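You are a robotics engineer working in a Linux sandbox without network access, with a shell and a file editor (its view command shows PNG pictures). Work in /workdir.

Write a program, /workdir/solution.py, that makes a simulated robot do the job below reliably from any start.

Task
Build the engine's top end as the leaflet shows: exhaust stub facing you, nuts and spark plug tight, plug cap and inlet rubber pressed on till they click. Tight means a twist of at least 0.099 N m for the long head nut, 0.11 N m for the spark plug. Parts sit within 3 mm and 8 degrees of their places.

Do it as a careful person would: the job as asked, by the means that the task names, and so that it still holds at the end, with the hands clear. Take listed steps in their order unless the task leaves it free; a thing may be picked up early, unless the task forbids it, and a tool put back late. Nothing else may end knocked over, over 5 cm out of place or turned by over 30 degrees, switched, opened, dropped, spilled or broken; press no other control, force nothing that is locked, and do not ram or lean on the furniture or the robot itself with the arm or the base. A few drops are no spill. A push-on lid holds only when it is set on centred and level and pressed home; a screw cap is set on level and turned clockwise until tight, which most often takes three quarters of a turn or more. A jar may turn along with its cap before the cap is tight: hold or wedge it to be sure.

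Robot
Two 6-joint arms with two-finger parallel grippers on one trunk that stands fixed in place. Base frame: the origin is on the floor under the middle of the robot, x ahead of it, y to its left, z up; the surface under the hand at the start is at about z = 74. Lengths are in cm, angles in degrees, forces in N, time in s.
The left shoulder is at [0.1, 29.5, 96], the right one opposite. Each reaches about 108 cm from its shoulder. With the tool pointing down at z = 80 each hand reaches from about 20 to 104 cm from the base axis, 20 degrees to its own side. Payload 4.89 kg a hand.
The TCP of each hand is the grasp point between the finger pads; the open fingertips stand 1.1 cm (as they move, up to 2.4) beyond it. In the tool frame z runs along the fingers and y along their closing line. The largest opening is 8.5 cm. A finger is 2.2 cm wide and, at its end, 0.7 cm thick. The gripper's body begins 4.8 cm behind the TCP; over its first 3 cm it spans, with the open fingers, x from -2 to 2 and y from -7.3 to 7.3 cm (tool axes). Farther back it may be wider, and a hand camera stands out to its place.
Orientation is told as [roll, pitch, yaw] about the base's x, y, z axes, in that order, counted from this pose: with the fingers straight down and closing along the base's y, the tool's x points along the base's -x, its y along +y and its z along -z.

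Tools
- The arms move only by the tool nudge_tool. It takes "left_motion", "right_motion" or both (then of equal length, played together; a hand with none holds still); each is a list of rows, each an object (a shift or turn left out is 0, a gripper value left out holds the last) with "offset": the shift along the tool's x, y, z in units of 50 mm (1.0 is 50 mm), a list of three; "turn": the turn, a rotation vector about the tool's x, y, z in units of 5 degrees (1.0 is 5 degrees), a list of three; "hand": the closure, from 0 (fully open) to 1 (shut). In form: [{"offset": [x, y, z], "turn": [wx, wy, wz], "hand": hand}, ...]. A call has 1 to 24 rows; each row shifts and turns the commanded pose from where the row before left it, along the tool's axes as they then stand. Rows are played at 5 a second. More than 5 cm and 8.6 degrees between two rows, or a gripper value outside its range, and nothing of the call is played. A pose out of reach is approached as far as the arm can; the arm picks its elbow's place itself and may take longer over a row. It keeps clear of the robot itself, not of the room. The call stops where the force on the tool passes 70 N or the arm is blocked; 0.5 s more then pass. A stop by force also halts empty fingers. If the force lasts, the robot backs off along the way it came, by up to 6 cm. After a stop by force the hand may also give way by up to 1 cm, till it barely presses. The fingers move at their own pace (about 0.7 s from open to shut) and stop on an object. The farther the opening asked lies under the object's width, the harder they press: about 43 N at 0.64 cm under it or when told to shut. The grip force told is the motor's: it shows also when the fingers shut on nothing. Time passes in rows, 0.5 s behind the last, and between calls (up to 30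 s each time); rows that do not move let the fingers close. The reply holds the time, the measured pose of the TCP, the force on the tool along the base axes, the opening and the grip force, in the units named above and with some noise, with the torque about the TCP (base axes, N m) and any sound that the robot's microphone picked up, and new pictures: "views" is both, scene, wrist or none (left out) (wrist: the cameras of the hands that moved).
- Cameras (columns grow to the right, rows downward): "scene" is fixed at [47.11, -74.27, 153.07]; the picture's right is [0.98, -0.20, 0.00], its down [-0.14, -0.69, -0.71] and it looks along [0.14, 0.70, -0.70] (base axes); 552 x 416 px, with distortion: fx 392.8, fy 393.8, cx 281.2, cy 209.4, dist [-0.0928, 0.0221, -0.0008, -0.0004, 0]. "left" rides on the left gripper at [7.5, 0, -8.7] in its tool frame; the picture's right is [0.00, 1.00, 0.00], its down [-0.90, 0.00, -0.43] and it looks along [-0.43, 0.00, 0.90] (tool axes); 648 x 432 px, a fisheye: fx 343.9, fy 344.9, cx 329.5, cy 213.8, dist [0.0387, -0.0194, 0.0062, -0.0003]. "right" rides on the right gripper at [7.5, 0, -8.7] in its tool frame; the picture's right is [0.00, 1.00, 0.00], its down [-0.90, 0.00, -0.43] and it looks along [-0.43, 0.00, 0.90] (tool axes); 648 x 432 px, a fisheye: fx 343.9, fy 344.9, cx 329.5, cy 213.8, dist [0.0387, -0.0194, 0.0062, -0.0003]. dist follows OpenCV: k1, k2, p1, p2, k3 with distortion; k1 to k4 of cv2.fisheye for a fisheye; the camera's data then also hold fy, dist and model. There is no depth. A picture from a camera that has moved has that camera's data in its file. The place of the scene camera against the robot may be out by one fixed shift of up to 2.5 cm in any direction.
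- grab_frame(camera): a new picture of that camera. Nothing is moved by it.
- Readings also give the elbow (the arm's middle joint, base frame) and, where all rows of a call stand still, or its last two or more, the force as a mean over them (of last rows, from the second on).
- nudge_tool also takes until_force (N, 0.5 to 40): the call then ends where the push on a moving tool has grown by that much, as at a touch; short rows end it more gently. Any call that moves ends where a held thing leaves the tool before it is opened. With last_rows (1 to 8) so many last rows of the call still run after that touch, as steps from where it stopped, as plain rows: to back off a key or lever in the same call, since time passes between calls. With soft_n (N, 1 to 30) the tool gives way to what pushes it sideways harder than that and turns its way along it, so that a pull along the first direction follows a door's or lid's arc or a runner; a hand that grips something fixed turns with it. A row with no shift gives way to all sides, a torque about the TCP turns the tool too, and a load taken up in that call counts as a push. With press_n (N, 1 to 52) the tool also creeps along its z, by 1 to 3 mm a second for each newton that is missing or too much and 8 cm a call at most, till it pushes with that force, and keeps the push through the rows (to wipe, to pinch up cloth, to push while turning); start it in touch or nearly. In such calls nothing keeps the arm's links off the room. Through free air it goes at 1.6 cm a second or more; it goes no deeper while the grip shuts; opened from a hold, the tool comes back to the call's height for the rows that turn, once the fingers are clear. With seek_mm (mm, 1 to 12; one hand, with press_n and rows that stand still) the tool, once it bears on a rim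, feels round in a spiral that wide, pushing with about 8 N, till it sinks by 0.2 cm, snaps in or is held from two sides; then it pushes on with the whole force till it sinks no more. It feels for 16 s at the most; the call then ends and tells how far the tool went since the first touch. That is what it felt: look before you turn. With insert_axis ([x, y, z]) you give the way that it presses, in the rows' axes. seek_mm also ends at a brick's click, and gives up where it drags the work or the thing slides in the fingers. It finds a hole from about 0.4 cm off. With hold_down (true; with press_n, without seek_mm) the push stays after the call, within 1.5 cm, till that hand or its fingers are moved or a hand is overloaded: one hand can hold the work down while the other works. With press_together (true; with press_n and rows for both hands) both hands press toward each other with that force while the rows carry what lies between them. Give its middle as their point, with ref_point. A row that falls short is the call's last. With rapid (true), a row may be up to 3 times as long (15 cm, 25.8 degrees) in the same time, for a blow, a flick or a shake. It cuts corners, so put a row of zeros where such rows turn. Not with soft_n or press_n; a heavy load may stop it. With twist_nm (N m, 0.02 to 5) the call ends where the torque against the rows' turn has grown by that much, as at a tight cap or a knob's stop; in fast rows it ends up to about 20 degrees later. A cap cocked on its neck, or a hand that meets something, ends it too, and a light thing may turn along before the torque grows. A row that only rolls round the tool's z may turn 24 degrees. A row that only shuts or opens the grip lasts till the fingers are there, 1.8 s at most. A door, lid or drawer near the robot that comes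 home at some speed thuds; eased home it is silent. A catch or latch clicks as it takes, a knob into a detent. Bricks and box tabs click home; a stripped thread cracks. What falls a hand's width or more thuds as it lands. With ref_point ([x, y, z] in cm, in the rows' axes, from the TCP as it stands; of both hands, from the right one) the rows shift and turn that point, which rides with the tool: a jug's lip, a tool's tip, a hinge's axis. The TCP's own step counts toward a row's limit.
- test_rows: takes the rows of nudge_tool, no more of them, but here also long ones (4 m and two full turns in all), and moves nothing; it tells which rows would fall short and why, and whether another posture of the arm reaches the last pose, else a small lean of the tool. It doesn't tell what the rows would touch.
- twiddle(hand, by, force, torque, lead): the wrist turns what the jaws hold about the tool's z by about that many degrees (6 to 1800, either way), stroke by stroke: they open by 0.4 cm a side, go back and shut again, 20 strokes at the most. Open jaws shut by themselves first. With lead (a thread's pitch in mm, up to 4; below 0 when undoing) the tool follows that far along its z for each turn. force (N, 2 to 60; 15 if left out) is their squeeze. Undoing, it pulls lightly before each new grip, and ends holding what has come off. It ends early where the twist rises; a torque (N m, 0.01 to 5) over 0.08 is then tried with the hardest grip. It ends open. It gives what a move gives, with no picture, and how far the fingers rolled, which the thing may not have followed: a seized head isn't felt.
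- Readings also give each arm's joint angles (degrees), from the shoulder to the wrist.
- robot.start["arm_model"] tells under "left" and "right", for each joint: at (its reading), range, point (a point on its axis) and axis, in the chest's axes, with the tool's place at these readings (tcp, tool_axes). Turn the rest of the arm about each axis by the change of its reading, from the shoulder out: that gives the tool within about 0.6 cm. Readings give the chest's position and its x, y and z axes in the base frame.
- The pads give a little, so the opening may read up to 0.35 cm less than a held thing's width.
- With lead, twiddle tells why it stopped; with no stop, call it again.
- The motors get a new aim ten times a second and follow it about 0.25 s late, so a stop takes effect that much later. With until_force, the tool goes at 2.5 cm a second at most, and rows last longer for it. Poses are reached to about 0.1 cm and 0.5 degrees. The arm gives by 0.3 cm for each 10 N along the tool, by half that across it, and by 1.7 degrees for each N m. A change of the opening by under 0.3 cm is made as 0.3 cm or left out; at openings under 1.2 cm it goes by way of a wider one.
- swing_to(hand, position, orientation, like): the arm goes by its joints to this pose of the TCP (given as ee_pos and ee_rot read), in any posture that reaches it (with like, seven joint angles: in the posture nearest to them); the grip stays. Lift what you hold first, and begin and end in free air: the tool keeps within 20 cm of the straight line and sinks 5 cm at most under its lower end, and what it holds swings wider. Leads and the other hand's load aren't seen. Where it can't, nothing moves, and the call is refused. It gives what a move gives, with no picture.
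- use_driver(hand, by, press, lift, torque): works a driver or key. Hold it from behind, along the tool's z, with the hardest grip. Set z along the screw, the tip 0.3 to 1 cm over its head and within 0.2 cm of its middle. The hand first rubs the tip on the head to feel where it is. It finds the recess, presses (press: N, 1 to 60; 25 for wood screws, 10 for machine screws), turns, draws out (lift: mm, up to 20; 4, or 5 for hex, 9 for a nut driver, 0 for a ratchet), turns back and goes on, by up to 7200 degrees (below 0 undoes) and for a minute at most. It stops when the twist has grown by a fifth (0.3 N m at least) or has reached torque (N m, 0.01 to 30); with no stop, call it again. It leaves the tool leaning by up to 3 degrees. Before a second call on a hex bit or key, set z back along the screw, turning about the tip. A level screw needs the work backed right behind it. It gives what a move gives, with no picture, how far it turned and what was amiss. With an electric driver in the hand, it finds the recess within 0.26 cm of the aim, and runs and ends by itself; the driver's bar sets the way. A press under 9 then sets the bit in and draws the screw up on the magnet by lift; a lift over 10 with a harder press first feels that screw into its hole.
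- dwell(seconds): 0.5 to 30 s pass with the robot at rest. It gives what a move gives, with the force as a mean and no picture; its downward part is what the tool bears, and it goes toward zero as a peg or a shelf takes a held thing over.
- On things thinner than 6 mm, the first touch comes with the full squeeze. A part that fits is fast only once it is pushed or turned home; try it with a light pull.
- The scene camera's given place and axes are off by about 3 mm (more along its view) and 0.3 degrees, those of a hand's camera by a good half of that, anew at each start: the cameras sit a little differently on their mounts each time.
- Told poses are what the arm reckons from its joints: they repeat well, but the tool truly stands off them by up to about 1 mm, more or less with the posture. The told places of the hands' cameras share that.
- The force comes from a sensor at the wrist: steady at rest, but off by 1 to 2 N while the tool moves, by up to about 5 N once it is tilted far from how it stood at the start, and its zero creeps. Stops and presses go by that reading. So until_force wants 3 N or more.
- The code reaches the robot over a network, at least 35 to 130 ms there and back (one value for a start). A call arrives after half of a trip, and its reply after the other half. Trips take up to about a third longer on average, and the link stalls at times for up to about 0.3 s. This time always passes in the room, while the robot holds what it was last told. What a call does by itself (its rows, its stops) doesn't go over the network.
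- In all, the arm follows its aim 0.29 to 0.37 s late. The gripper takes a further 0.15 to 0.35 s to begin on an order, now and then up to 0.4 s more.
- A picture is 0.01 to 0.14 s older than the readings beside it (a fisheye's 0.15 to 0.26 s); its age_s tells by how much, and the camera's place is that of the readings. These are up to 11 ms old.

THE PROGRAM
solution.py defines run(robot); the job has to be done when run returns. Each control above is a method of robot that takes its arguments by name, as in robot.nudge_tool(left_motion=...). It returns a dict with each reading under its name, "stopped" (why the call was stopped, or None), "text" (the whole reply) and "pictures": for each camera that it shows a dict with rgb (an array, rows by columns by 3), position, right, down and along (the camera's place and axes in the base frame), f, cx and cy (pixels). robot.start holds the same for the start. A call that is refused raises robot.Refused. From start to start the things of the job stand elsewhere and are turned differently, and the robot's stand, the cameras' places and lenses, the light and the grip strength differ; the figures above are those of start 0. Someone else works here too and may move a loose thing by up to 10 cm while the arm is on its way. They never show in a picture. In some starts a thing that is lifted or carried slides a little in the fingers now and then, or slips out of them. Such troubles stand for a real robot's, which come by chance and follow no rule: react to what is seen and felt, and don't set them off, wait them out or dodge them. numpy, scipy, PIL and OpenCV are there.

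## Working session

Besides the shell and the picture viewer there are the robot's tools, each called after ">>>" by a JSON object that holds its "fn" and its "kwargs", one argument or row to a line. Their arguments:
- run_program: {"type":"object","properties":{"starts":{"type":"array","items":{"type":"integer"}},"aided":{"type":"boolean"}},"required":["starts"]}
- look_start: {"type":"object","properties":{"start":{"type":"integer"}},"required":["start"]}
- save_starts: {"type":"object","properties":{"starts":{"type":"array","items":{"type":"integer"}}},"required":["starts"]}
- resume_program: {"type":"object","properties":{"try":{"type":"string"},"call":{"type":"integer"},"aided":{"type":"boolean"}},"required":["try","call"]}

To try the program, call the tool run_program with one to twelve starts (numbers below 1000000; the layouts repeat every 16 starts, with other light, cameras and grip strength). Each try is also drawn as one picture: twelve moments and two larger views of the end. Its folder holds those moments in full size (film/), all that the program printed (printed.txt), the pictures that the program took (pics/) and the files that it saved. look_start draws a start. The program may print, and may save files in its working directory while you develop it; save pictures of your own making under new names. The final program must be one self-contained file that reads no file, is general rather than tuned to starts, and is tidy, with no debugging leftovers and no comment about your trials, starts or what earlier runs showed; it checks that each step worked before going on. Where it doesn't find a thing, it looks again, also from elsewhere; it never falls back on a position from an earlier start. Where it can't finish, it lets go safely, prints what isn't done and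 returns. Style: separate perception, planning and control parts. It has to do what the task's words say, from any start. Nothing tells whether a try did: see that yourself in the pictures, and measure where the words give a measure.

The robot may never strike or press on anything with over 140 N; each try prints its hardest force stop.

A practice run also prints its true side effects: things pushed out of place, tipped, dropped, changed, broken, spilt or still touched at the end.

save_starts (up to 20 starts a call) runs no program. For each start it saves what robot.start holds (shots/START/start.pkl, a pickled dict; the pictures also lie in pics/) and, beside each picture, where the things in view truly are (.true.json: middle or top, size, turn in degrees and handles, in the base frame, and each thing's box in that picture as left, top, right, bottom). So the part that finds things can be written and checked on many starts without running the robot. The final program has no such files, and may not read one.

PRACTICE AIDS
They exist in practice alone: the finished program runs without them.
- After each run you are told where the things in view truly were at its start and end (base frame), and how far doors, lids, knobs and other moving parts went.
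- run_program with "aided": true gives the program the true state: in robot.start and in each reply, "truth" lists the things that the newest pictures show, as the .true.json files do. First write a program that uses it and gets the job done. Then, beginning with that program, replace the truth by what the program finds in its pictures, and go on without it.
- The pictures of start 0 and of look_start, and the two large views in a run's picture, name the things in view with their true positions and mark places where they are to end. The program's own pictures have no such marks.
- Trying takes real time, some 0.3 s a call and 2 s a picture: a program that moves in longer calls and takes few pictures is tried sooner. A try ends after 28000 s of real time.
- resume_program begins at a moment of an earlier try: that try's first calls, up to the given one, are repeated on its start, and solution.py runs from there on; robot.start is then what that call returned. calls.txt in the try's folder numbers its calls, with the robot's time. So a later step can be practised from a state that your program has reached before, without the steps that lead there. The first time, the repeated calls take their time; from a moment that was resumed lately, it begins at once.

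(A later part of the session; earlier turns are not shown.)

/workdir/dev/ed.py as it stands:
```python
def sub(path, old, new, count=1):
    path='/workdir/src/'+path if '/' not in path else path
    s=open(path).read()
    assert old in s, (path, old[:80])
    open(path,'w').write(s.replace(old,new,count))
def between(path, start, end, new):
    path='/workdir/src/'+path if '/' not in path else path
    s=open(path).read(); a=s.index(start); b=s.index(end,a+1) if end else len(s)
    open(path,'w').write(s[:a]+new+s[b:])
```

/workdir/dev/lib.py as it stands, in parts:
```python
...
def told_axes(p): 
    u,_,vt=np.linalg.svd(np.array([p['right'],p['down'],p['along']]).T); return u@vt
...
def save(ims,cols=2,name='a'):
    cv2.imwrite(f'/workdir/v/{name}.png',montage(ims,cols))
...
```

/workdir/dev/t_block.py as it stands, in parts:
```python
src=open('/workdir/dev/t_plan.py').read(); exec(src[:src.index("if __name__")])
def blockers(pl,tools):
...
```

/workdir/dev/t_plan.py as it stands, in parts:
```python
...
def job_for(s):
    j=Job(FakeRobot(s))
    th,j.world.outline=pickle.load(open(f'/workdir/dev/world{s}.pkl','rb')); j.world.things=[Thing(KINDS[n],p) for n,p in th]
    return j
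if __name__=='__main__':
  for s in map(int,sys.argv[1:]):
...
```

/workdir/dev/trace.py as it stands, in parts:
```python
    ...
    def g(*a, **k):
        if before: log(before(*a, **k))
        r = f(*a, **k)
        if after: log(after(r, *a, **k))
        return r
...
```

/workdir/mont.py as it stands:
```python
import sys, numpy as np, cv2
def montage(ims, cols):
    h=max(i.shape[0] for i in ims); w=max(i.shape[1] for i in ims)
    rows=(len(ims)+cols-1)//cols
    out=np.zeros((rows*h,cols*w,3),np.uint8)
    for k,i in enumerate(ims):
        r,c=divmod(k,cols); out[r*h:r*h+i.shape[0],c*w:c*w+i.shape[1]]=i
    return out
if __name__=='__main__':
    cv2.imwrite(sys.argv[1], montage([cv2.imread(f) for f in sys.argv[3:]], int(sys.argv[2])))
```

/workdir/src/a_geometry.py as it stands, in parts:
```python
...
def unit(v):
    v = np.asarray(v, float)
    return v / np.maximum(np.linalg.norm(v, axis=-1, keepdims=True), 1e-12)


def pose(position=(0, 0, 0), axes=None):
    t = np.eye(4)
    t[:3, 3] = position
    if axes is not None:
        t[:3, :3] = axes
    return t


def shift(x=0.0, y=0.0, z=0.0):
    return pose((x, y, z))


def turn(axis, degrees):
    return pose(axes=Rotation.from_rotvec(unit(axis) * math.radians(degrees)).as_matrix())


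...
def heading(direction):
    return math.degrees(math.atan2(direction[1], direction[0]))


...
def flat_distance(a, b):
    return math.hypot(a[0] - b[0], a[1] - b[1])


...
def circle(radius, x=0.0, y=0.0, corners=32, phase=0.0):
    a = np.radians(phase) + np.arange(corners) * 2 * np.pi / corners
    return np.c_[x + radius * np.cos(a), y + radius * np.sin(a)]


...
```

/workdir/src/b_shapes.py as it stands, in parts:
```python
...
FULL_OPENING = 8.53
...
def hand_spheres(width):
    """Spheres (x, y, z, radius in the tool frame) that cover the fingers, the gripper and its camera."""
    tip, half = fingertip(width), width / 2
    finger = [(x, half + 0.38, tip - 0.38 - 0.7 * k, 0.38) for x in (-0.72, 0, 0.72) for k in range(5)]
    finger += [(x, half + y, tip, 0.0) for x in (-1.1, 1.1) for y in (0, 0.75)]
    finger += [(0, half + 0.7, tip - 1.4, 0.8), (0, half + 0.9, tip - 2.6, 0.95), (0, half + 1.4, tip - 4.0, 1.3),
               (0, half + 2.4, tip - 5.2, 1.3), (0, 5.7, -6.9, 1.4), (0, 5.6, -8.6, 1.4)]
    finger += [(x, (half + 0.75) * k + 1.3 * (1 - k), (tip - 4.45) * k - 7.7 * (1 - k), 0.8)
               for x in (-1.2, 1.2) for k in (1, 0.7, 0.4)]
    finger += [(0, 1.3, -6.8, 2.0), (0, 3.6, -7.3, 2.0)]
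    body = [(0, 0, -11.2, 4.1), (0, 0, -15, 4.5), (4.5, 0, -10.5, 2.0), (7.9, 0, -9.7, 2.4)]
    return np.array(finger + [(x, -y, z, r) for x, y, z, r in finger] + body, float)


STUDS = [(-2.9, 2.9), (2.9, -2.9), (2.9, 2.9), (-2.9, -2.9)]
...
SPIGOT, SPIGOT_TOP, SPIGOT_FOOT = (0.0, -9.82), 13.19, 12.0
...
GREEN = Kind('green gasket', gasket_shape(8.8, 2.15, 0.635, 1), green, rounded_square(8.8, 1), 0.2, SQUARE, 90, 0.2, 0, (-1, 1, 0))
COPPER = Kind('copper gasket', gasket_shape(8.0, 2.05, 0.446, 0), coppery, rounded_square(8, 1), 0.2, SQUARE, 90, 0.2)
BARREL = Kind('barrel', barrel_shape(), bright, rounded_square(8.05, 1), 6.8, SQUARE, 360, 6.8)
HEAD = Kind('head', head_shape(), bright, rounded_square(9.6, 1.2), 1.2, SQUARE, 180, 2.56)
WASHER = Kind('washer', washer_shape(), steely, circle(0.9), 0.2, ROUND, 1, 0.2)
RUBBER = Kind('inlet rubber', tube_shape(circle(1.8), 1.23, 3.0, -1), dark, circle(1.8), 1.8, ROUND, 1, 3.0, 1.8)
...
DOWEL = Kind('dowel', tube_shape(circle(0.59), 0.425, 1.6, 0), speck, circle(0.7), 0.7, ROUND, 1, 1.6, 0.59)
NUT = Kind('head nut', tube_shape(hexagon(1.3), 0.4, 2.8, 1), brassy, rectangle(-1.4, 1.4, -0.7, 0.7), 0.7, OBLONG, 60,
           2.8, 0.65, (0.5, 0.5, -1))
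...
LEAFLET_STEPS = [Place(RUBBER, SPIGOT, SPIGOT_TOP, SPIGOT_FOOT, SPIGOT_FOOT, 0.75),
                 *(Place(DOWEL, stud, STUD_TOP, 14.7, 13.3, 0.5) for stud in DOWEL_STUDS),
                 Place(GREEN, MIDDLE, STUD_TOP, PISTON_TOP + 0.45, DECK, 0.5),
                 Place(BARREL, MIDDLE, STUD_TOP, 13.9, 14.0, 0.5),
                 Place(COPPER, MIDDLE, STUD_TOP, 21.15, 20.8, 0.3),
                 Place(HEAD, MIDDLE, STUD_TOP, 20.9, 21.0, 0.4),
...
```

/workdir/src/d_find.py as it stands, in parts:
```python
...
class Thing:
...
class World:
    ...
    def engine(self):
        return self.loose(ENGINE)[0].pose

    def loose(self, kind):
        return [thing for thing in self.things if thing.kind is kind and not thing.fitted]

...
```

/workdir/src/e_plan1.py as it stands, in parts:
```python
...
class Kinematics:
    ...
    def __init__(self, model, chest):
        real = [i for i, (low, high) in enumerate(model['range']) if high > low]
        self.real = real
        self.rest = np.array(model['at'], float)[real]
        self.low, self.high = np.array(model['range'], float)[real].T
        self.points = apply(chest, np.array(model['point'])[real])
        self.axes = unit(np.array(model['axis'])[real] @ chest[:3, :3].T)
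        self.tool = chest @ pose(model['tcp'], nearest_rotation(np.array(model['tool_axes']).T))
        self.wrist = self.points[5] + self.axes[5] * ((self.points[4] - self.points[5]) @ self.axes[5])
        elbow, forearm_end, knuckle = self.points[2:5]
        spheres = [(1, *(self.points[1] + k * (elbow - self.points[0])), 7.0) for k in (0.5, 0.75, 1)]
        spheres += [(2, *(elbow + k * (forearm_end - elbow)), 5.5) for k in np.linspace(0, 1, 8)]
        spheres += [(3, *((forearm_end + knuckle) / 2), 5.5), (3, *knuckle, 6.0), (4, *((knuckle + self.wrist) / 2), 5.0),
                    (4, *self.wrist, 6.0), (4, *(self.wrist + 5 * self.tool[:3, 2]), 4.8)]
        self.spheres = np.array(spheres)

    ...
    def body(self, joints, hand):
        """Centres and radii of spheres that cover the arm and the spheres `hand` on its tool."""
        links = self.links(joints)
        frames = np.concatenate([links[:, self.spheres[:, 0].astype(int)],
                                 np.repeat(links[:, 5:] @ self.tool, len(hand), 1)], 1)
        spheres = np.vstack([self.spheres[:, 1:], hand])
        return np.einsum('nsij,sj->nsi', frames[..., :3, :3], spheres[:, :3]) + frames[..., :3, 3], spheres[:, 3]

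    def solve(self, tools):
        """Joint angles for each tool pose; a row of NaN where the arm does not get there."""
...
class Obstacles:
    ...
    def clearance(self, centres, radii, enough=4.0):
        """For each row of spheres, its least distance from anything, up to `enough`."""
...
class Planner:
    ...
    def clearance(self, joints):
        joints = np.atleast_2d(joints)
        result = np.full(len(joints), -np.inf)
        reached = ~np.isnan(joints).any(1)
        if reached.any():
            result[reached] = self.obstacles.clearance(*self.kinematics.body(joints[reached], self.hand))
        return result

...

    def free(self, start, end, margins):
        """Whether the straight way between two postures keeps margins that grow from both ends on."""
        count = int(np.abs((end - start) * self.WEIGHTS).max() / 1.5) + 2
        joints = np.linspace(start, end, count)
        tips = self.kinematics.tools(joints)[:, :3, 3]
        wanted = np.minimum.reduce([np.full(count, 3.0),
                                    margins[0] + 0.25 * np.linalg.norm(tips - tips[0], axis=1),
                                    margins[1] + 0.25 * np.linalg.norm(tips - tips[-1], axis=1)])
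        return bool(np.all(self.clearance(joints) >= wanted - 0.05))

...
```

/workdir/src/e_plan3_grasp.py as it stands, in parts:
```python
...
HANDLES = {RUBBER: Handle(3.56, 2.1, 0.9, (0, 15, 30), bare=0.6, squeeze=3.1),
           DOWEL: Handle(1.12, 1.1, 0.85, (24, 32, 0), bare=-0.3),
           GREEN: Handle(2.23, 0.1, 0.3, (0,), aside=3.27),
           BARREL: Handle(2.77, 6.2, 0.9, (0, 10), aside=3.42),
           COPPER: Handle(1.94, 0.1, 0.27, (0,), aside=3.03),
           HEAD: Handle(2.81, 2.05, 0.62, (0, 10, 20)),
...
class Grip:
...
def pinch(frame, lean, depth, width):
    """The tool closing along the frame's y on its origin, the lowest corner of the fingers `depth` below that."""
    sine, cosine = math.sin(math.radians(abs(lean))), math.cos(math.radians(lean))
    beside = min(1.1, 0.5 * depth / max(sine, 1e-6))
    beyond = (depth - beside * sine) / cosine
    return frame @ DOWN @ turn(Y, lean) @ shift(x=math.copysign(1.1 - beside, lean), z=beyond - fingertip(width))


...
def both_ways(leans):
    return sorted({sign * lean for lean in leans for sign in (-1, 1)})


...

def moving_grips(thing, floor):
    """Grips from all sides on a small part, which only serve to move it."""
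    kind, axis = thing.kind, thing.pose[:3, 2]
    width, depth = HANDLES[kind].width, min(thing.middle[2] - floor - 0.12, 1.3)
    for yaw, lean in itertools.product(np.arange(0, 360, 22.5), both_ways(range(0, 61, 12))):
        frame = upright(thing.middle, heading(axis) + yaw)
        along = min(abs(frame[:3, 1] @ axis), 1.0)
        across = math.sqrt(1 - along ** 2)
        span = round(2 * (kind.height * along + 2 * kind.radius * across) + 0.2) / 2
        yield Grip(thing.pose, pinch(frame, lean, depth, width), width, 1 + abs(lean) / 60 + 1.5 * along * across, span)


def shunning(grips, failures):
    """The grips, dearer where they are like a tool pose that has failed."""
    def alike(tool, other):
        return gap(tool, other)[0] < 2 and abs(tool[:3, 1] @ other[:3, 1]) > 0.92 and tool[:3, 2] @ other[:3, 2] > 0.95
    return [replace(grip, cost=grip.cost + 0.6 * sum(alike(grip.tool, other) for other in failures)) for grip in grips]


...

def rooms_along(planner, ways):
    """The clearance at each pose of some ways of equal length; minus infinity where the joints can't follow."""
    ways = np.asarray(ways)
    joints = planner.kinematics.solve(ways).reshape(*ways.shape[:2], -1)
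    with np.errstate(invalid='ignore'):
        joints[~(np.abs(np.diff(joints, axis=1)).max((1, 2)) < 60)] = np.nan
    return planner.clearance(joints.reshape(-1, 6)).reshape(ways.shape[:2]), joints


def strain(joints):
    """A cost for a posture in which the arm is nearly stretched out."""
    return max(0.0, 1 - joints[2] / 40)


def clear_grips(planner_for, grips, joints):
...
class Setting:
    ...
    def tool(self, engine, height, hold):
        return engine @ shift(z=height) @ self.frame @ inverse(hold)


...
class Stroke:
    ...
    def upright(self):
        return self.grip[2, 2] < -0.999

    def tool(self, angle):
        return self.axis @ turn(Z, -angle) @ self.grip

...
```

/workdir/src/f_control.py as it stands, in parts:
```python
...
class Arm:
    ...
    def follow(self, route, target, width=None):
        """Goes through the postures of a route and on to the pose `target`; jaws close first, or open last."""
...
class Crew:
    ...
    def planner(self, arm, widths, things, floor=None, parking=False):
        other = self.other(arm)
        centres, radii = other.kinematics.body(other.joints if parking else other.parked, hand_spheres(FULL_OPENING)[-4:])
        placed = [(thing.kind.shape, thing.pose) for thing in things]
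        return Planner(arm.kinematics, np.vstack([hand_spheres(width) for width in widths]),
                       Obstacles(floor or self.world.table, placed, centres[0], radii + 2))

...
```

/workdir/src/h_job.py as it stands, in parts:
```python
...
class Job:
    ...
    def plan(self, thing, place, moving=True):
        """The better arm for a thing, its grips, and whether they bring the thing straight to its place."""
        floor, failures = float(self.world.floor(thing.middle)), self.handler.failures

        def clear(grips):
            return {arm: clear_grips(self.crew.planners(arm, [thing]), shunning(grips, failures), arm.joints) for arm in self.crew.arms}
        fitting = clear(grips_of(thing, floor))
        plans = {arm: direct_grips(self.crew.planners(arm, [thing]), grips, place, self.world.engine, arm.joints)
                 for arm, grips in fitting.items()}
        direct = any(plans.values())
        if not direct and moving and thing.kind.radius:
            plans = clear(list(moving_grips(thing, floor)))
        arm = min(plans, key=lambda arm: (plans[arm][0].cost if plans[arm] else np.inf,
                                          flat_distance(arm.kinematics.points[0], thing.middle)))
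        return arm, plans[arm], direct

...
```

View /workdir/v/a.png

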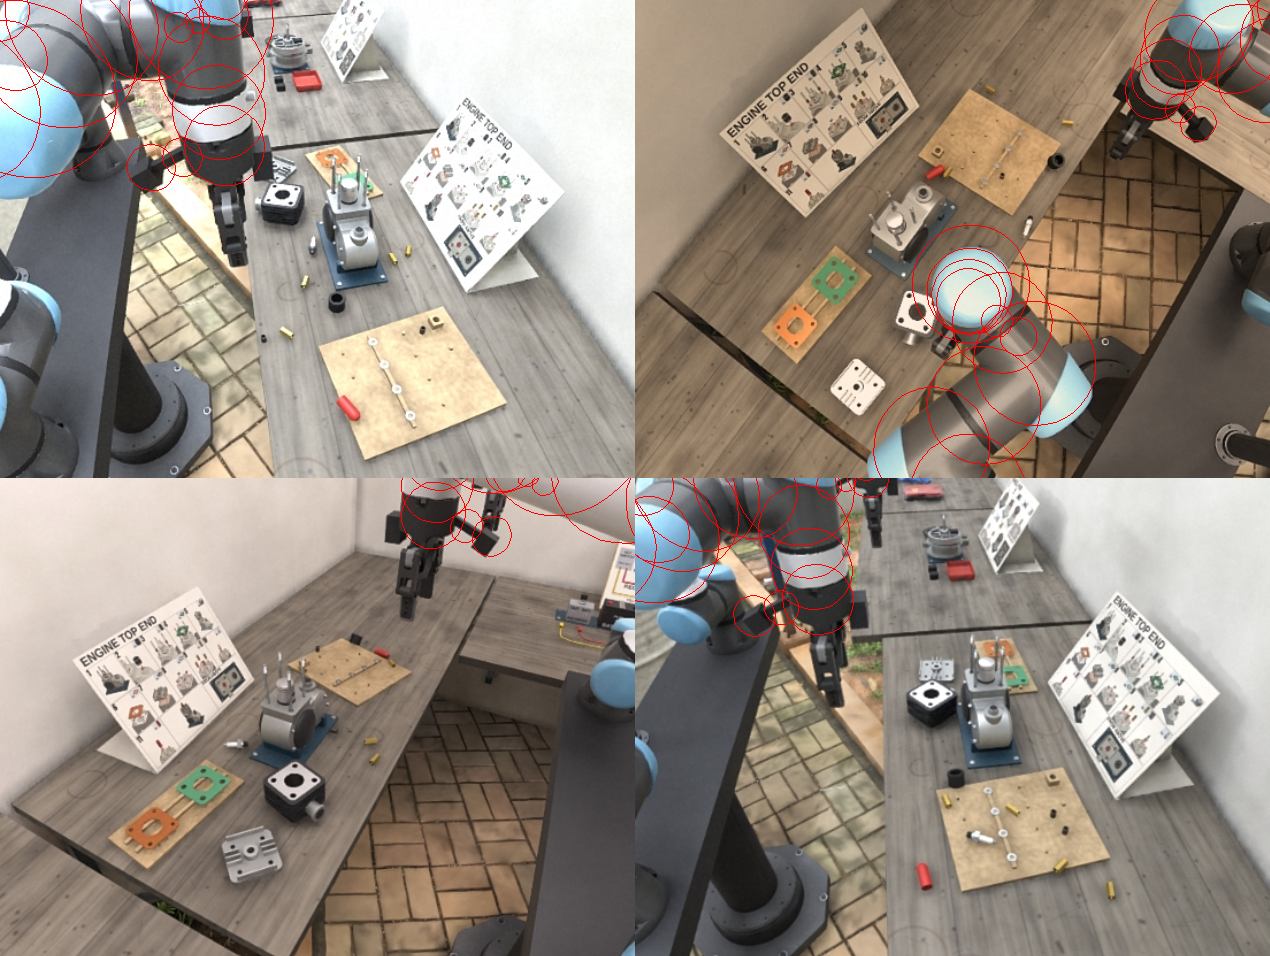

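```bash
cd /workdir && cat > dev/t_arm2.py <<'E'
exec(open('/workdir/dev/lib.py').read())
best=[]
for s in range(56):
    st=pickle.load(open(f'/workdir/shots/{s}/start.pkl','rb')); p=st['pictures']['scene']
    R=told_axes(p); K=np.array([[p['f'],0,p['cx']],[0,p['fy'],p['cy']],[0,0,1]])
    for side in ('left','right'):
        tcp=np.array(st[side+'_ee_pos']); c=tcp+14*Z; d=c-p['position']; l=d@R; uv=(K@l)[:2]/l[2]
        if 70<uv[0]<480 and 80<uv[1]<340: best.append((abs(unit(d)[1])-0.003*np.linalg.norm(d),s,side,st,R,K))
best.sort(key=lambda b:-b[0]); ims=[]; seen=set()
for sc,s,side,st,R,K in best:
    if (s%16,side) in seen: continue
    seen.add((s%16,side))
    p=st['pictures']['scene']; tcp=np.array(st[side+'_ee_pos']); res=0.07
    xs=np.arange(-16,12,res); zs=np.arange(34,-3,-res); G=np.stack(np.broadcast_arrays(xs[None],0*xs[None],zs[:,None]),-1)+tcp
    uv=cv2.projectPoints(((G-p['position'])@R).reshape(-1,3),np.zeros(3),np.zeros(3),K,np.array(p['dist'],float))[0].reshape(G.shape[:2]+(2,)).astype(np.float32)
    im=cv2.remap(np.asarray(p['rgb'],np.uint8)[...,::-1].copy(),uv,None,cv2.INTER_CUBIC); im=((im/255.)**0.6*255).astype(np.uint8)
    for x in range(-16,12,2):
        for z in range(-2,34,2): cv2.circle(im,(int((x+16)/res),int((34-z)/res)),2 if x==0 or z%10==0 else 1,(0,0,255),-1)
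    print(s,side,unit(tcp+14*Z-p['position'])); ims.append(im)
    if len(ims)==3: break
save(ims,3)
E
python3 dev/t_arm2.py
```

```text
5 right [ 0.029  0.927 -0.375]
0 right [-0.041  0.873 -0.487]
3 right [-0.169  0.903 -0.394]
```

View /workdir/v/a.png

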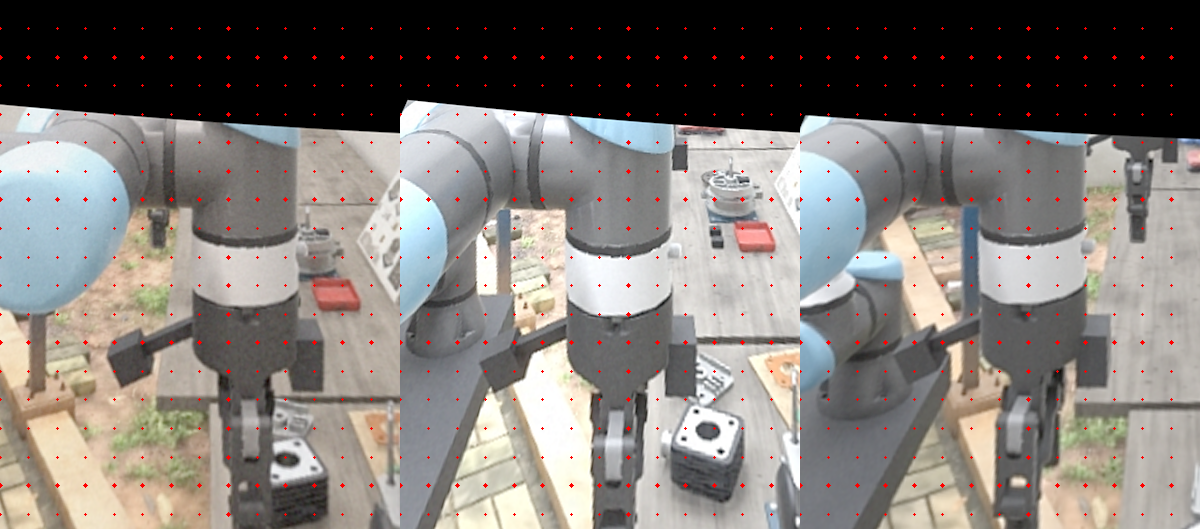

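```bash
cd /workdir && cat > /tmp/e6.py <<'E'
exec(open('/workdir/dev/ed.py').read())
sub('b_shapes.py',"body = [(0, 0, -11.2, 4.1), (0, 0, -15, 4.5), (4.5, 0, -10.5, 2.0), (7.9, 0, -9.7, 2.4)]",
 "body = [(0, 0, -11.2, 4.0), (0, 0, -14.5, 4.2), (0, 0, -17.5, 4.2), (-3.9, 0, -10, 2.0), (4.5, 0, -10.5, 2.0), (7.9, 0, -9.7, 2.4)]")
sub('f_control.py','hand_spheres(FULL_OPENING)[-4:]','hand_spheres(FULL_OPENING)[-6:]')
between('e_plan1.py',"        spheres += [(3, *((forearm_end","        self.spheres =","""        spheres += [(3, *(forearm_end + k * (knuckle - forearm_end)), 4.6) for k in (0.35, 0.7)]
        spheres += [(3, *(knuckle + k * (self.wrist - knuckle)), 4.6) for k in (-0.22, 0.1, 0.4, 0.7)]
        spheres += [(4, *(self.wrist + k * self.tool[:3, 2]), 4.6) for k in (-2.2, 1, 4.2)]
""")
between('e_plan3_grasp.py','def rooms_along','def strain','''def rooms_along(planner, ways):
    """The clearance at each pose of some ways of equal length; minus infinity past a block or where the joints can't follow."""
    ways = np.asarray(ways)
    joints = planner.kinematics.solve(ways).reshape(*ways.shape[:2], -1)
    with np.errstate(invalid='ignore'):
        free = np.abs(np.diff(joints, axis=1)).max((1, 2)) < 60
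    rooms = np.full(ways.shape[:2], -np.inf)
    for k in range(ways.shape[1]):
        rooms[free, k] = planner.clearance(joints[free, k])
        free &= rooms[:, k] > -0.25
    return rooms, joints


''')
between('e_plan1.py','        reached = ~np.isnan','    def free(','''        reached = np.flatnonzero(~np.isnan(joints).any(1))
        for first in range(0, len(reached), 500):
            some = reached[first:first + 500]
            result[some] = self.obstacles.clearance(*self.kinematics.body(joints[some], self.hand))
        return result

''')
between('e_plan3_grasp.py','def moving_grips','def shunning','''def moving_grips(thing):
    """Grips from all sides on a small part, which only serve to move it."""
    kind, axis = thing.kind, thing.pose[:3, 2]
    width, depth = HANDLES[kind].width, min(kind.radius - 0.12, 1.3)
    ends = both_ways((0, 0.3 * kind.height)) if abs(axis[2]) < 0.7 else [0]
    for yaw, lean, roll, end in itertools.product(np.arange(0, 360, 22.5), both_ways(range(0, 61, 12)), (0, -10, 10), ends):
        frame = upright(thing.middle + end * axis, heading(axis) + yaw) @ turn(X, roll)
        along = min(abs(frame[:3, 1] @ axis), 1.0)
        across = math.sqrt(1 - along ** 2)
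        span = round(2 * (kind.height * along + 2 * kind.radius * across) + 0.2) / 2
        bite = depth - (span / 2 + 1.1) * math.sin(math.radians(abs(roll)))
        if bite > 0.1 and (along < 0.5 or not end):
            cost = 1 + abs(lean) / 60 + 1.5 * along * across + abs(roll) / 20 + 0.4 * (end != 0)
            yield Grip(thing.pose, pinch(frame, lean, bite, width), width, cost, span)


''')
sub('h_job.py','moving_grips(thing, floor)','moving_grips(thing)')
E
python3 /tmp/e6.py; grep -n "room_at\|room_along" src/*.py
cat > dev/t_cover.py <<'E'
src=open('/workdir/dev/t_plan.py').read(); exec(src[:src.index("if __name__")])
def built(s,head=True):
    j=job_for(s); w=j.world
    if head:
        w.things=[t for t in w.things if t.kind not in (BARREL,HEAD,GREEN,COPPER,RUBBER,DOWEL,WASHER)]
        w.things+=[Thing(BARREL,w.engine@shift(z=14),fitted=True),Thing(HEAD,w.engine@shift(z=21),fitted=True),Thing(RUBBER,w.engine@shift(*SPIGOT,12),fitted=True)]
        w.things+=[Thing(NUT,w.engine@shift(*st,22.4),fitted=True) for st in STUDS[:3]]
    return j
if __name__=='__main__':
  place=[p for p in LEAFLET_STEPS if p.kind is NUT][3]
  for s,xy in ((27,(82.3,-3.6)),(1,(86.2,3.9)),(5,(78.4,-1.9))):
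    for head in (0,1):
        j=built(s,head); t=min(j.world.loose(NUT),key=lambda t:flat_distance(t.middle,xy)); t0=time.time()
        arm,grips,direct=j.plan(t,place)
        print(s,head,arm.side,len(grips),direct,[(round(g.cost,2),g.span,g.tool[:3,2].round(2)) for g in grips[:2]],'%.0fs'%(time.time()-t0))
E
OMP_NUM_THREADS=1 python3 dev/t_cover.py
```

```text
27 0 right 18 False [(np.float64(1.59), 3.0, array([-0.21,  0.03, -0.98])), (np.float64(1.59), 3.0, array([-0.21,  0.03, -0.98]))] 3s
27 1 right 14 False [(np.float64(4.58), 2.5, array([-0.29,  0.69, -0.66])), (np.float64(4.58), 2.5, array([-0.29,  0.69, -0.66]))] 4s
1 0 left 0 False [] 3s
1 1 left 0 False [] 3s
5 0 right 6 False [(np.float64(2.53), 3.0, array([ 0.4 ,  0.08, -0.91])), (np.float64(2.84), 3.0, array([ 0.58,  0.11, -0.81]))] 4s
5 1 right 6 False [(np.float64(2.53), 3.0, array([ 0.4 ,  0.08, -0.91])), (np.float64(2.84), 3.0, array([ 0.58,  0.11, -0.81]))] 4s
```

```bash
cd /workdir && ls && wc -l src/*.py && ls dev runs | head -120
```

```text
__pycache__
bak
bak.sh
build.py
dev
log.txt
mont.py
pics
pr.sh
runs
shots
solution.py
src
start0
v
   266 src/a_geometry.py
   259 src/b_shapes.py
   197 src/c_fit.py
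   251 src/d_find.py
   156 src/e_plan1.py
    40 src/e_plan2_sight.py
   314 src/e_plan3_grasp.py
   221 src/f_control.py
   118 src/g_scout.py
   367 src/h_job.py
  2189 total
dev:
_state.py
ba.py
base0.py
ed.py
engines.pkl
lib.py
m_eng.py
m_parts.py
m_parts2.py
m_parts3.py
mkresume.py
pads.py
s1.py
show.py
surveys.pkl
t_arm.py
t_arm2.py
t_block.py
t_block2.py
t_board.py
t_cop.py
t_cover.py
t_cue.py
t_dowel.py
t_held.py
t_held2.py
t_held3.py
t_map.py
t_plan.py
t_rub.py
t_table.py
t_world.py
trace.py
world1.pkl
world10.pkl
world12.pkl
world14.pkl
world16.pkl
world18.pkl
world20.pkl
world23.pkl
world25.pkl
world27.pkl
world3.pkl
world5.pkl
world6.pkl
world8.pkl
x1.py
x10.py
x11.py
x2.py
x20.py
x3.py
x4.py
x5.py
x6.py
x7.py
x8.py
x9.py
xlib.py

runs:
002_start1
003_start0
004_start0
007_start0
008_start0
009_start0
010_start0
011_start0
012_start0
013_start0
014_start0
015_start0
016_start14
016_start5
017_start1
017_start10
017_start12
017_start16
017_start18
017_start20
017_start23
017_start25
017_start27
017_start3
017_start6
017_start8
018_start0
019_start3
019_start7
020_start7
021_start32
021_start34
021_start35
021_start36
021_start38
021_start39
021_start40
021_start41
021_start42
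021_start44
021_start45
021_start47
022_start36
023_start36
024_start36
025_start36
026_start36
027_start36
028_start36
```

```bash
cd /workdir && cat src/h_job.py
```

```text
# ======================================================================================
# Control: handling one part
# ======================================================================================

class Handler:
    """Takes parts up, sets them on the crankcase and puts them down."""

    def __init__(self, crew):
        self.crew, self.world = crew, crew.world
        self.failures = []

    def come_to(self, arm, tool, back, slack=0.35):
        """Brings the open fingers from above down to a pose; draws back if they meet something."""
        way = way_out(tool, back)
        arm.settle(moved(way[2], 1.2 * back))
        for _ in range(2):
            if not arm.slide(way[2], tool, step=0.35, until_force=5)['stopped'] or gap(arm.tool, tool)[0] < slack:
                return
        self.failures.append(tool)
        arm.slide(*way[2:])
        raise Setback('the fingers met something on their way down')

    def pick(self, arm, thing, grips):
        """Takes a thing in the first of the grips that the hand can get to, and lifts it."""
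        kind, grips = thing.kind, [grip for grip in grips if grip.opening == grips[0].opening]
        grip = grips[self.crew.travel(arm, (way_out(grip.tool, grip.back)[-1] for grip in grips), grips[0].opening)]
        fit = fit_again(thing, arm.look(), self.world)
        if fit.support < 0.55 * thing.support:
            raise Setback(f'the {kind.name} has moved')
        seen = fit.pose @ inverse(thing.pose)
        grip = replace(grip, part=seen @ grip.part, tool=seen @ grip.tool)
        self.come_to(arm, grip.tool, grip.back)
        if not kind.radius and thing.middle[2] - self.world.floor(thing.middle) < 0.3:
            arm.slide(moved(arm.aim, -0.3 * Z), step=0.05, until_force=3)
        arm.set_width(HANDLES[kind].squeeze * (0.85 if grip.span else 1))
        arm.wait()
        if not arm.grips(grip.width * (0.85 if grip.span else 1), grip.span):
            self.failures.append(grip.tool)
            arm.set_width(grip.opening)
            arm.slide(*way_out(grip.tool, grip.back)[2:])
            raise Setback(f'the fingers missed the {kind.name}')
        self.world.things.remove(thing)
        arm.load = Load(kind, grip, moved(grip.hold, apply(inverse(arm.tool), grip.tool[:3, 3]) * [1, 0, 1]), arm.width)
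        arm.slide(*way_out(arm.aim, grip.back)[1:])
        if not grip.span:
            self.check_hold(arm, arm.look())

    def check_hold(self, arm, view):
        """Finds how the part lies in the fingers now."""
        load = arm.load
        if not arm.grips(load.width):
            raise Setback(f'the {load.kind.name} slipped out')
        load.hold = fit_held(load.kind, view, load.hold).pose

    def aim_at(self, arm, place):
        """Brings the held part right above its place; gives the setting and the crankcase as seen from there."""
        load = arm.load
        for _ in range(3):
            settings = settings_for(self.crew.planners(arm), place, self.world.engine, load.hold, load.width, arm.joints)
            hovers = (setting.tool(self.world.engine, place.entry + HOVER, load.hold) for setting in settings)
            setting = settings[self.crew.travel(arm, hovers)]
            view, planned = arm.look(), load.hold
            self.check_hold(arm, view)
            engine = fit_engine([view], self.world, [(load.kind.shape, view.tool @ load.hold)]).pose
            distance, angle = gap(planned, load.hold)
            if distance < 0.3 and angle < 4:
                arm.settle(setting.tool(engine, place.entry + 0.3, load.hold))
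                return setting, engine
        raise Setback(f'the {load.kind.name} keeps sliding in the fingers')

    def lower(self, arm, place, engine):
        """Lowers the held part along its guide, feeling for the way where it catches."""
        def height():
            return (inverse(engine) @ arm.tool @ arm.load.hold)[2, 3]
        caught = None
        for _ in range(8):
            entering = height() > place.entry - 0.5
            goal = max(place.release, place.entry - 0.8) if entering else place.release
            reply = arm.slide(moved(arm.aim, (goal - height()) * Z), step=0.15 if entering else 0.4, until_force=4 if entering else 6)
            if reply['stopped'] and height() > place.release + place.slack:
                if caught is not None and caught - height() < 0.15:
                    arm.press(8, 4, seek_mm=3)
                caught = height()
            if not arm.grips(arm.load.width):
                raise Setback(f'the {place.kind.name} slipped out')
            if height() < place.release + place.slack:
                return
        arm.slide(moved(arm.aim, (place.entry + HOVER - height()) * Z), step=0.5)
        raise Setback(f'the {place.kind.name} does not go on')

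    def let_go(self, arm, opening, back):
        arm.set_width(opening)
        arm.load = None
        arm.slide(moved(arm.aim, 5 * back), step=1.0)

    def put_down(self, arm, grips):
        """Sets the held part down in the first of these grips that the hand can get to; gives the thing."""
        grip = grips[self.crew.travel(arm, (way_out(grip.tool, grip.back)[-1] for grip in grips))]
        way = way_out(grip.tool, grip.back)
        arm.slide(way[3])
        arm.slide(way[2], moved(grip.tool, -0.1 * Z), step=0.25, until_force=4)
        thing = Thing(arm.load.kind, grip.part)
        self.let_go(arm, grip.opening, grip.back)
        self.world.things.append(thing)
        return thing

    def free_places(self, arm):
        """Grips in which the held part could be set down on the bare table, within easy reach."""
        load, shoulder = arm.load, arm.kinematics.points[0]
        handy = shoulder + 65 * unit((arm.tool[:3, 3] - shoulder) * [1, 1, 0])
        spots = free_spots(self.world, handy, np.ptp(load.kind.shape.box, axis=0).max() / 2)[:30:6]
        floor = float(self.world.floor(apply(load.grip.part, (0, 0, load.kind.height / 2))))
        return clear_grips(self.crew.planners(arm), [grip for spot in spots for grip in grips_at(spot, load.grip, floor)], arm.joints)


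# ======================================================================================
# Control: pressing and screwing a part home
# ======================================================================================

class Fastener:
    """Presses and screws home the parts that sit in their places."""

    def __init__(self, crew, handler):
        self.crew, self.world, self.handler = crew, crew.world, handler

    def best_arm(self, plan):
        """The arm for which `plan` gives the cheapest options, and those options."""
        plans = [(options[0].cost, arm.side, arm, options) for arm in self.crew.arms for options in [plan(arm)] if options]
        if not plans:
            raise Setback('neither hand gets to the part')
        return min(plans)[2:]

    def come_to(self, arm, options, tool_of, opening, slack=0.35):
        """Brings the fingers to the first option that they can get to; gives it and the shift seen from there."""
        ways = (way_out(tool_of(option), option.back)[-1] for option in options)
        option = options[self.crew.travel(arm, ways, opening)]
        seen = fit_engine([arm.look()], self.world).pose @ inverse(self.world.engine)
        self.handler.come_to(arm, seen @ tool_of(option), option.back, slack)
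        return option, seen

    def press_till_click(self, arm, forces):
        """Presses down, harder each time; tells whether something clicked."""
        clicks = self.crew.link.clicks
        for force in forces:
            if self.crew.link.clicks == clicks:
                arm.press(force)
        return self.crew.link.clicks > clicks

    def press_on_top(self, thing):
        """Presses on a part's top with the fingertips until it clicks."""
        arm, pushes = self.best_arm(lambda arm: pushes_for(self.crew.planners(arm, [thing]), thing, arm.joints))
        self.come_to(arm, pushes, lambda push: push.tool, pushes[0].opening, slack=2.0)
        clicks = self.crew.link.clicks
        arm.slide(moved(arm.aim, -2.0 * Z), step=0.2, until_force=4)
        clicked = self.crew.link.clicks > clicks or self.press_till_click(arm, (15, 30, 52))
        arm.slide(moved(arm.aim, 5 * Z))
        if not clicked:
            raise Setback(f'the {thing.kind.name} does not click')

    def seat_dowel(self, thing):
        """Works a dowel into the mouth of its seat, presses on its rim astride the stud and feels whether it is home."""
        grips = shunning(seated_grips(thing), self.handler.failures)
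        arm, grips = self.best_arm(lambda arm: clear_grips(self.crew.planners(arm, [thing]), grips, arm.joints))
        grips = [grip for grip in grips if grip.opening == grips[0].opening]
        grip, seen = self.come_to(arm, grips, lambda grip: grip.tool, grips[0].opening)
        home = moved(seen @ grip.tool, DOWEL_OVERLAP * Z)
        arm.set_width(0)
        if arm.grips(grip.width):
            arm.press(14, 4, seek_mm=2)
            arm.ease()
        arm.set_width(grip.opening)
        arm.settle(moved(home, 0.8 * Z))
        arm.set_width(ASTRIDE_STUD)
        for force in (30, 40, 52):
            arm.press(force)
        seated = arm.tool[2, 3] < home[2, 3] + 0.15 and arm.width < grip.width - 0.1
        arm.ease()
        self.handler.let_go(arm, grip.opening, grip.back)
        if not seated:
            self.handler.failures.append(grip.tool)
            raise Setback('the dowel stands proud of its seat')

    def screw(self, thing):
        """Turns a part down its thread, stroke by stroke, until it is tight."""
        thread = THREADS[thing.kind]
        arm, strokes = self.best_arm(lambda arm: strokes_for(self.crew.planners(arm, [thing]), thing.pose, thread, arm.joints))
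        stroke, seen = self.come_to(arm, strokes, lambda stroke: stroke.tool(0), thread.opening)
        try:
            Spanner(arm, replace(stroke, axis=seen @ stroke.axis), thread).turn_until_tight()
        finally:
            self.handler.let_go(arm, thread.opening, Z)


class Spanner:
    """Uses the fingers as a spanner on a part's flats."""

    TIGHT = 0.16  # N m, well above what the job asks
    MOST_TURNS = 10

    def __init__(self, arm, stroke, thread):
        self.arm, self.stroke, self.thread = arm, stroke, thread
        self.shut, self.open = {'hand': 1.0}, {'hand': arm.closure(thread.opening)}

    def swing(self, degrees, pace=24.0):
        """Rows that take the tool round the part; only an upright tool may go fast."""
        count = math.ceil(abs(degrees) / (pace if self.stroke.upright else min(pace, 8.3)))
        return [self.arm.row(self.stroke.tool(0), self.stroke.tool(degrees / max(count, 1)))] * count

    def go_back(self):
        arm = self.arm
        arm.play([self.open] + self.swing(-self.stroke.angle_of(arm.aim)))
        arm.trim()
        arm.slide(self.stroke.tool(0))

    def twist(self):
        return self.arm.twist(self.stroke.axis[:3, 3])

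    def turn_until_tight(self):
        arm, sweep = self.arm, self.stroke.sweep
        self.start_thread()
        for _ in range(round(self.MOST_TURNS * 360 / (2 * sweep))):
            rows = [self.shut] + self.swing(sweep, self.thread.pace) + [self.open] + self.swing(-sweep)
            if arm.play(2 * rows, twist_nm=0.1)['stopped']:
                self.go_back()
                if self.tighten():
                    return
                self.go_back()
        raise Setback('the thread does not take hold')

    def start_thread(self):
        """A first slow stroke that bears lightly on the part."""
        arm = self.arm
        arm.set_width(0)
        if not arm.grips(1.08 * self.thread.flats):
            raise Setback('the fingers missed the flats')
        arm.play(arm.rows([moved(arm.aim, -0.1 * Z)]) + self.swing(self.stroke.sweep, 8.0), twist_nm=0.1)
        self.go_back()

    def tighten(self):
        """Turns on in small steps, over one flat at the most; tells whether the part bore the full twist."""
        arm, slack, twists = self.arm, self.twist(), []
        arm.set_width(0)
        for _ in range(17):
            arm.play(self.swing(4))
            twists.append(self.twist() - slack)
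            if len(twists) > 1 and np.mean(twists[-2:]) > self.TIGHT:
                return True
            if len(twists) > 3 and max(twists) < 0.04 and arm.width < self.thread.flats + 0.04:
                break
        return False


# ======================================================================================
# The job
# ======================================================================================

class Job:
    """Goes through the leaflet's steps."""

    def __init__(self, robot):
        self.world = World(TABLE)
        self.crew = Crew(Link(robot), self.world)
        self.scout = Scout(self.crew)
        self.handler = Handler(self.crew)
        self.fastener = Fastener(self.crew, self.handler)
        self.steps = list(LEAFLET_STEPS)

    def run(self):
        try:
            self.scout.begin()
            self.build()
            print('The top end is built.')
        except Setback as setback:
            print(f'Stopped: {setback}. Not done: {", ".join(place.kind.name for place in self.steps)}.')
        for arm in self.crew.arms:
            with contextlib.suppress(Setback):
                self.crew.park(arm)

    def build(self):
        while self.steps:
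            self.install(self.steps[0])
            self.steps.pop(0)

    def install(self, place):
        kind, clicks = place.kind, self.crew.link.clicks
        thing = self.persist(8, lambda: self.set_on(self.fetch(place), place))
        if kind in (RUBBER, CAP) and self.crew.link.clicks == clicks:
            self.persist(3, lambda: self.fastener.press_on_top(thing))
        if kind is DOWEL:
            self.persist(5, lambda: self.fastener.seat_dowel(thing))
        if kind in THREADS:
            self.persist(3, lambda: self.fastener.screw(thing))

    def persist(self, attempts, step):
        """Tries a step until it works, with empty hands each time."""
        for left in reversed(range(attempts)):
            try:
                return step()
            except Setback as setback:
                self.free_hands()
                if not left:
                    raise
                print(f'Trying again: {setback}.')

    def free_hands(self):
        """Puts back what a hand holds; a part that has slipped out is looked for below the hand."""
        for arm in self.crew.arms:
            load = arm.load
            if load and arm.grips(load.width):
                self.handler.put_down(arm, [load.grip])
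            elif load:
                arm.load = None
                below = apply(arm.tool @ load.hold, (0, 0, 0))
                self.world.things.append(Thing(load.kind, pose((*below[:2], self.world.floor(below)))))
                arm.slide(moved(arm.aim, 3 * Z))

    def plan(self, thing, place, moving=True):
        """The better arm for a thing, its grips, and whether they bring the thing straight to its place."""
        floor, failures = float(self.world.floor(thing.middle)), self.handler.failures

        def clear(grips):
            return {arm: clear_grips(self.crew.planners(arm, [thing]), shunning(grips, failures), arm.joints) for arm in self.crew.arms}
        fitting = clear(grips_of(thing, floor))
        plans = {arm: direct_grips(self.crew.planners(arm, [thing]), grips, place, self.world.engine, arm.joints)
                 for arm, grips in fitting.items()}
        direct = any(plans.values())
        if not direct and moving and thing.kind.radius:
            plans = clear(list(moving_grips(thing)))
        arm = min(plans, key=lambda arm: (plans[arm][0].cost if plans[arm] else np.inf,
                                          flat_distance(arm.kinematics.points[0], thing.middle)))
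        return arm, plans[arm], direct

    def fetch(self, place):
        """Takes up a part for this place, after moving it if it lies awkwardly; gives the arm that holds it."""
        thing = self.scout.candidates(place.kind)[0]
        for _ in range(3):
            thing = self.scout.close_up(self.plan(thing, place)[0], thing)
            arm, grips, direct = self.plan(thing, place)
            if not grips:
                thing.contrast = 0.0
                raise Setback(f'neither hand gets to the {thing.kind.name}')
            self.handler.pick(arm, thing, grips)
            if direct:
                return arm
            options = self.handler.free_places(arm)
            suited = (grip for grip in options[:24:3] if self.plan(Thing(thing.kind, grip.part), place, False)[2])
            thing = self.handler.put_down(arm, [*itertools.islice(suited, 1), *options])
        raise Setback(f'the {thing.kind.name} can only be held in the wrong way')

    def set_on(self, arm, place):
        """Brings the held part into its place and lets go of it; gives the thing."""
        kind, clicks = place.kind, self.crew.link.clicks
        setting, engine = self.handler.aim_at(arm, place)
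        self.handler.lower(arm, place, engine)
        if kind in (RUBBER, CAP) and self.crew.link.clicks == clicks:
            self.fastener.press_till_click(arm, (8, 15))
        self.handler.let_go(arm, setting.opening, setting.back)
        fit = fit_on_engine(place, setting.frame, [arm.look()], self.world)
        thing = Thing(kind, self.world.engine @ shift(z=place.seat) @ setting.frame, fitted=True)
        self.world.things.append(thing)
        return thing


def run(robot):
    Job(robot).run()
```

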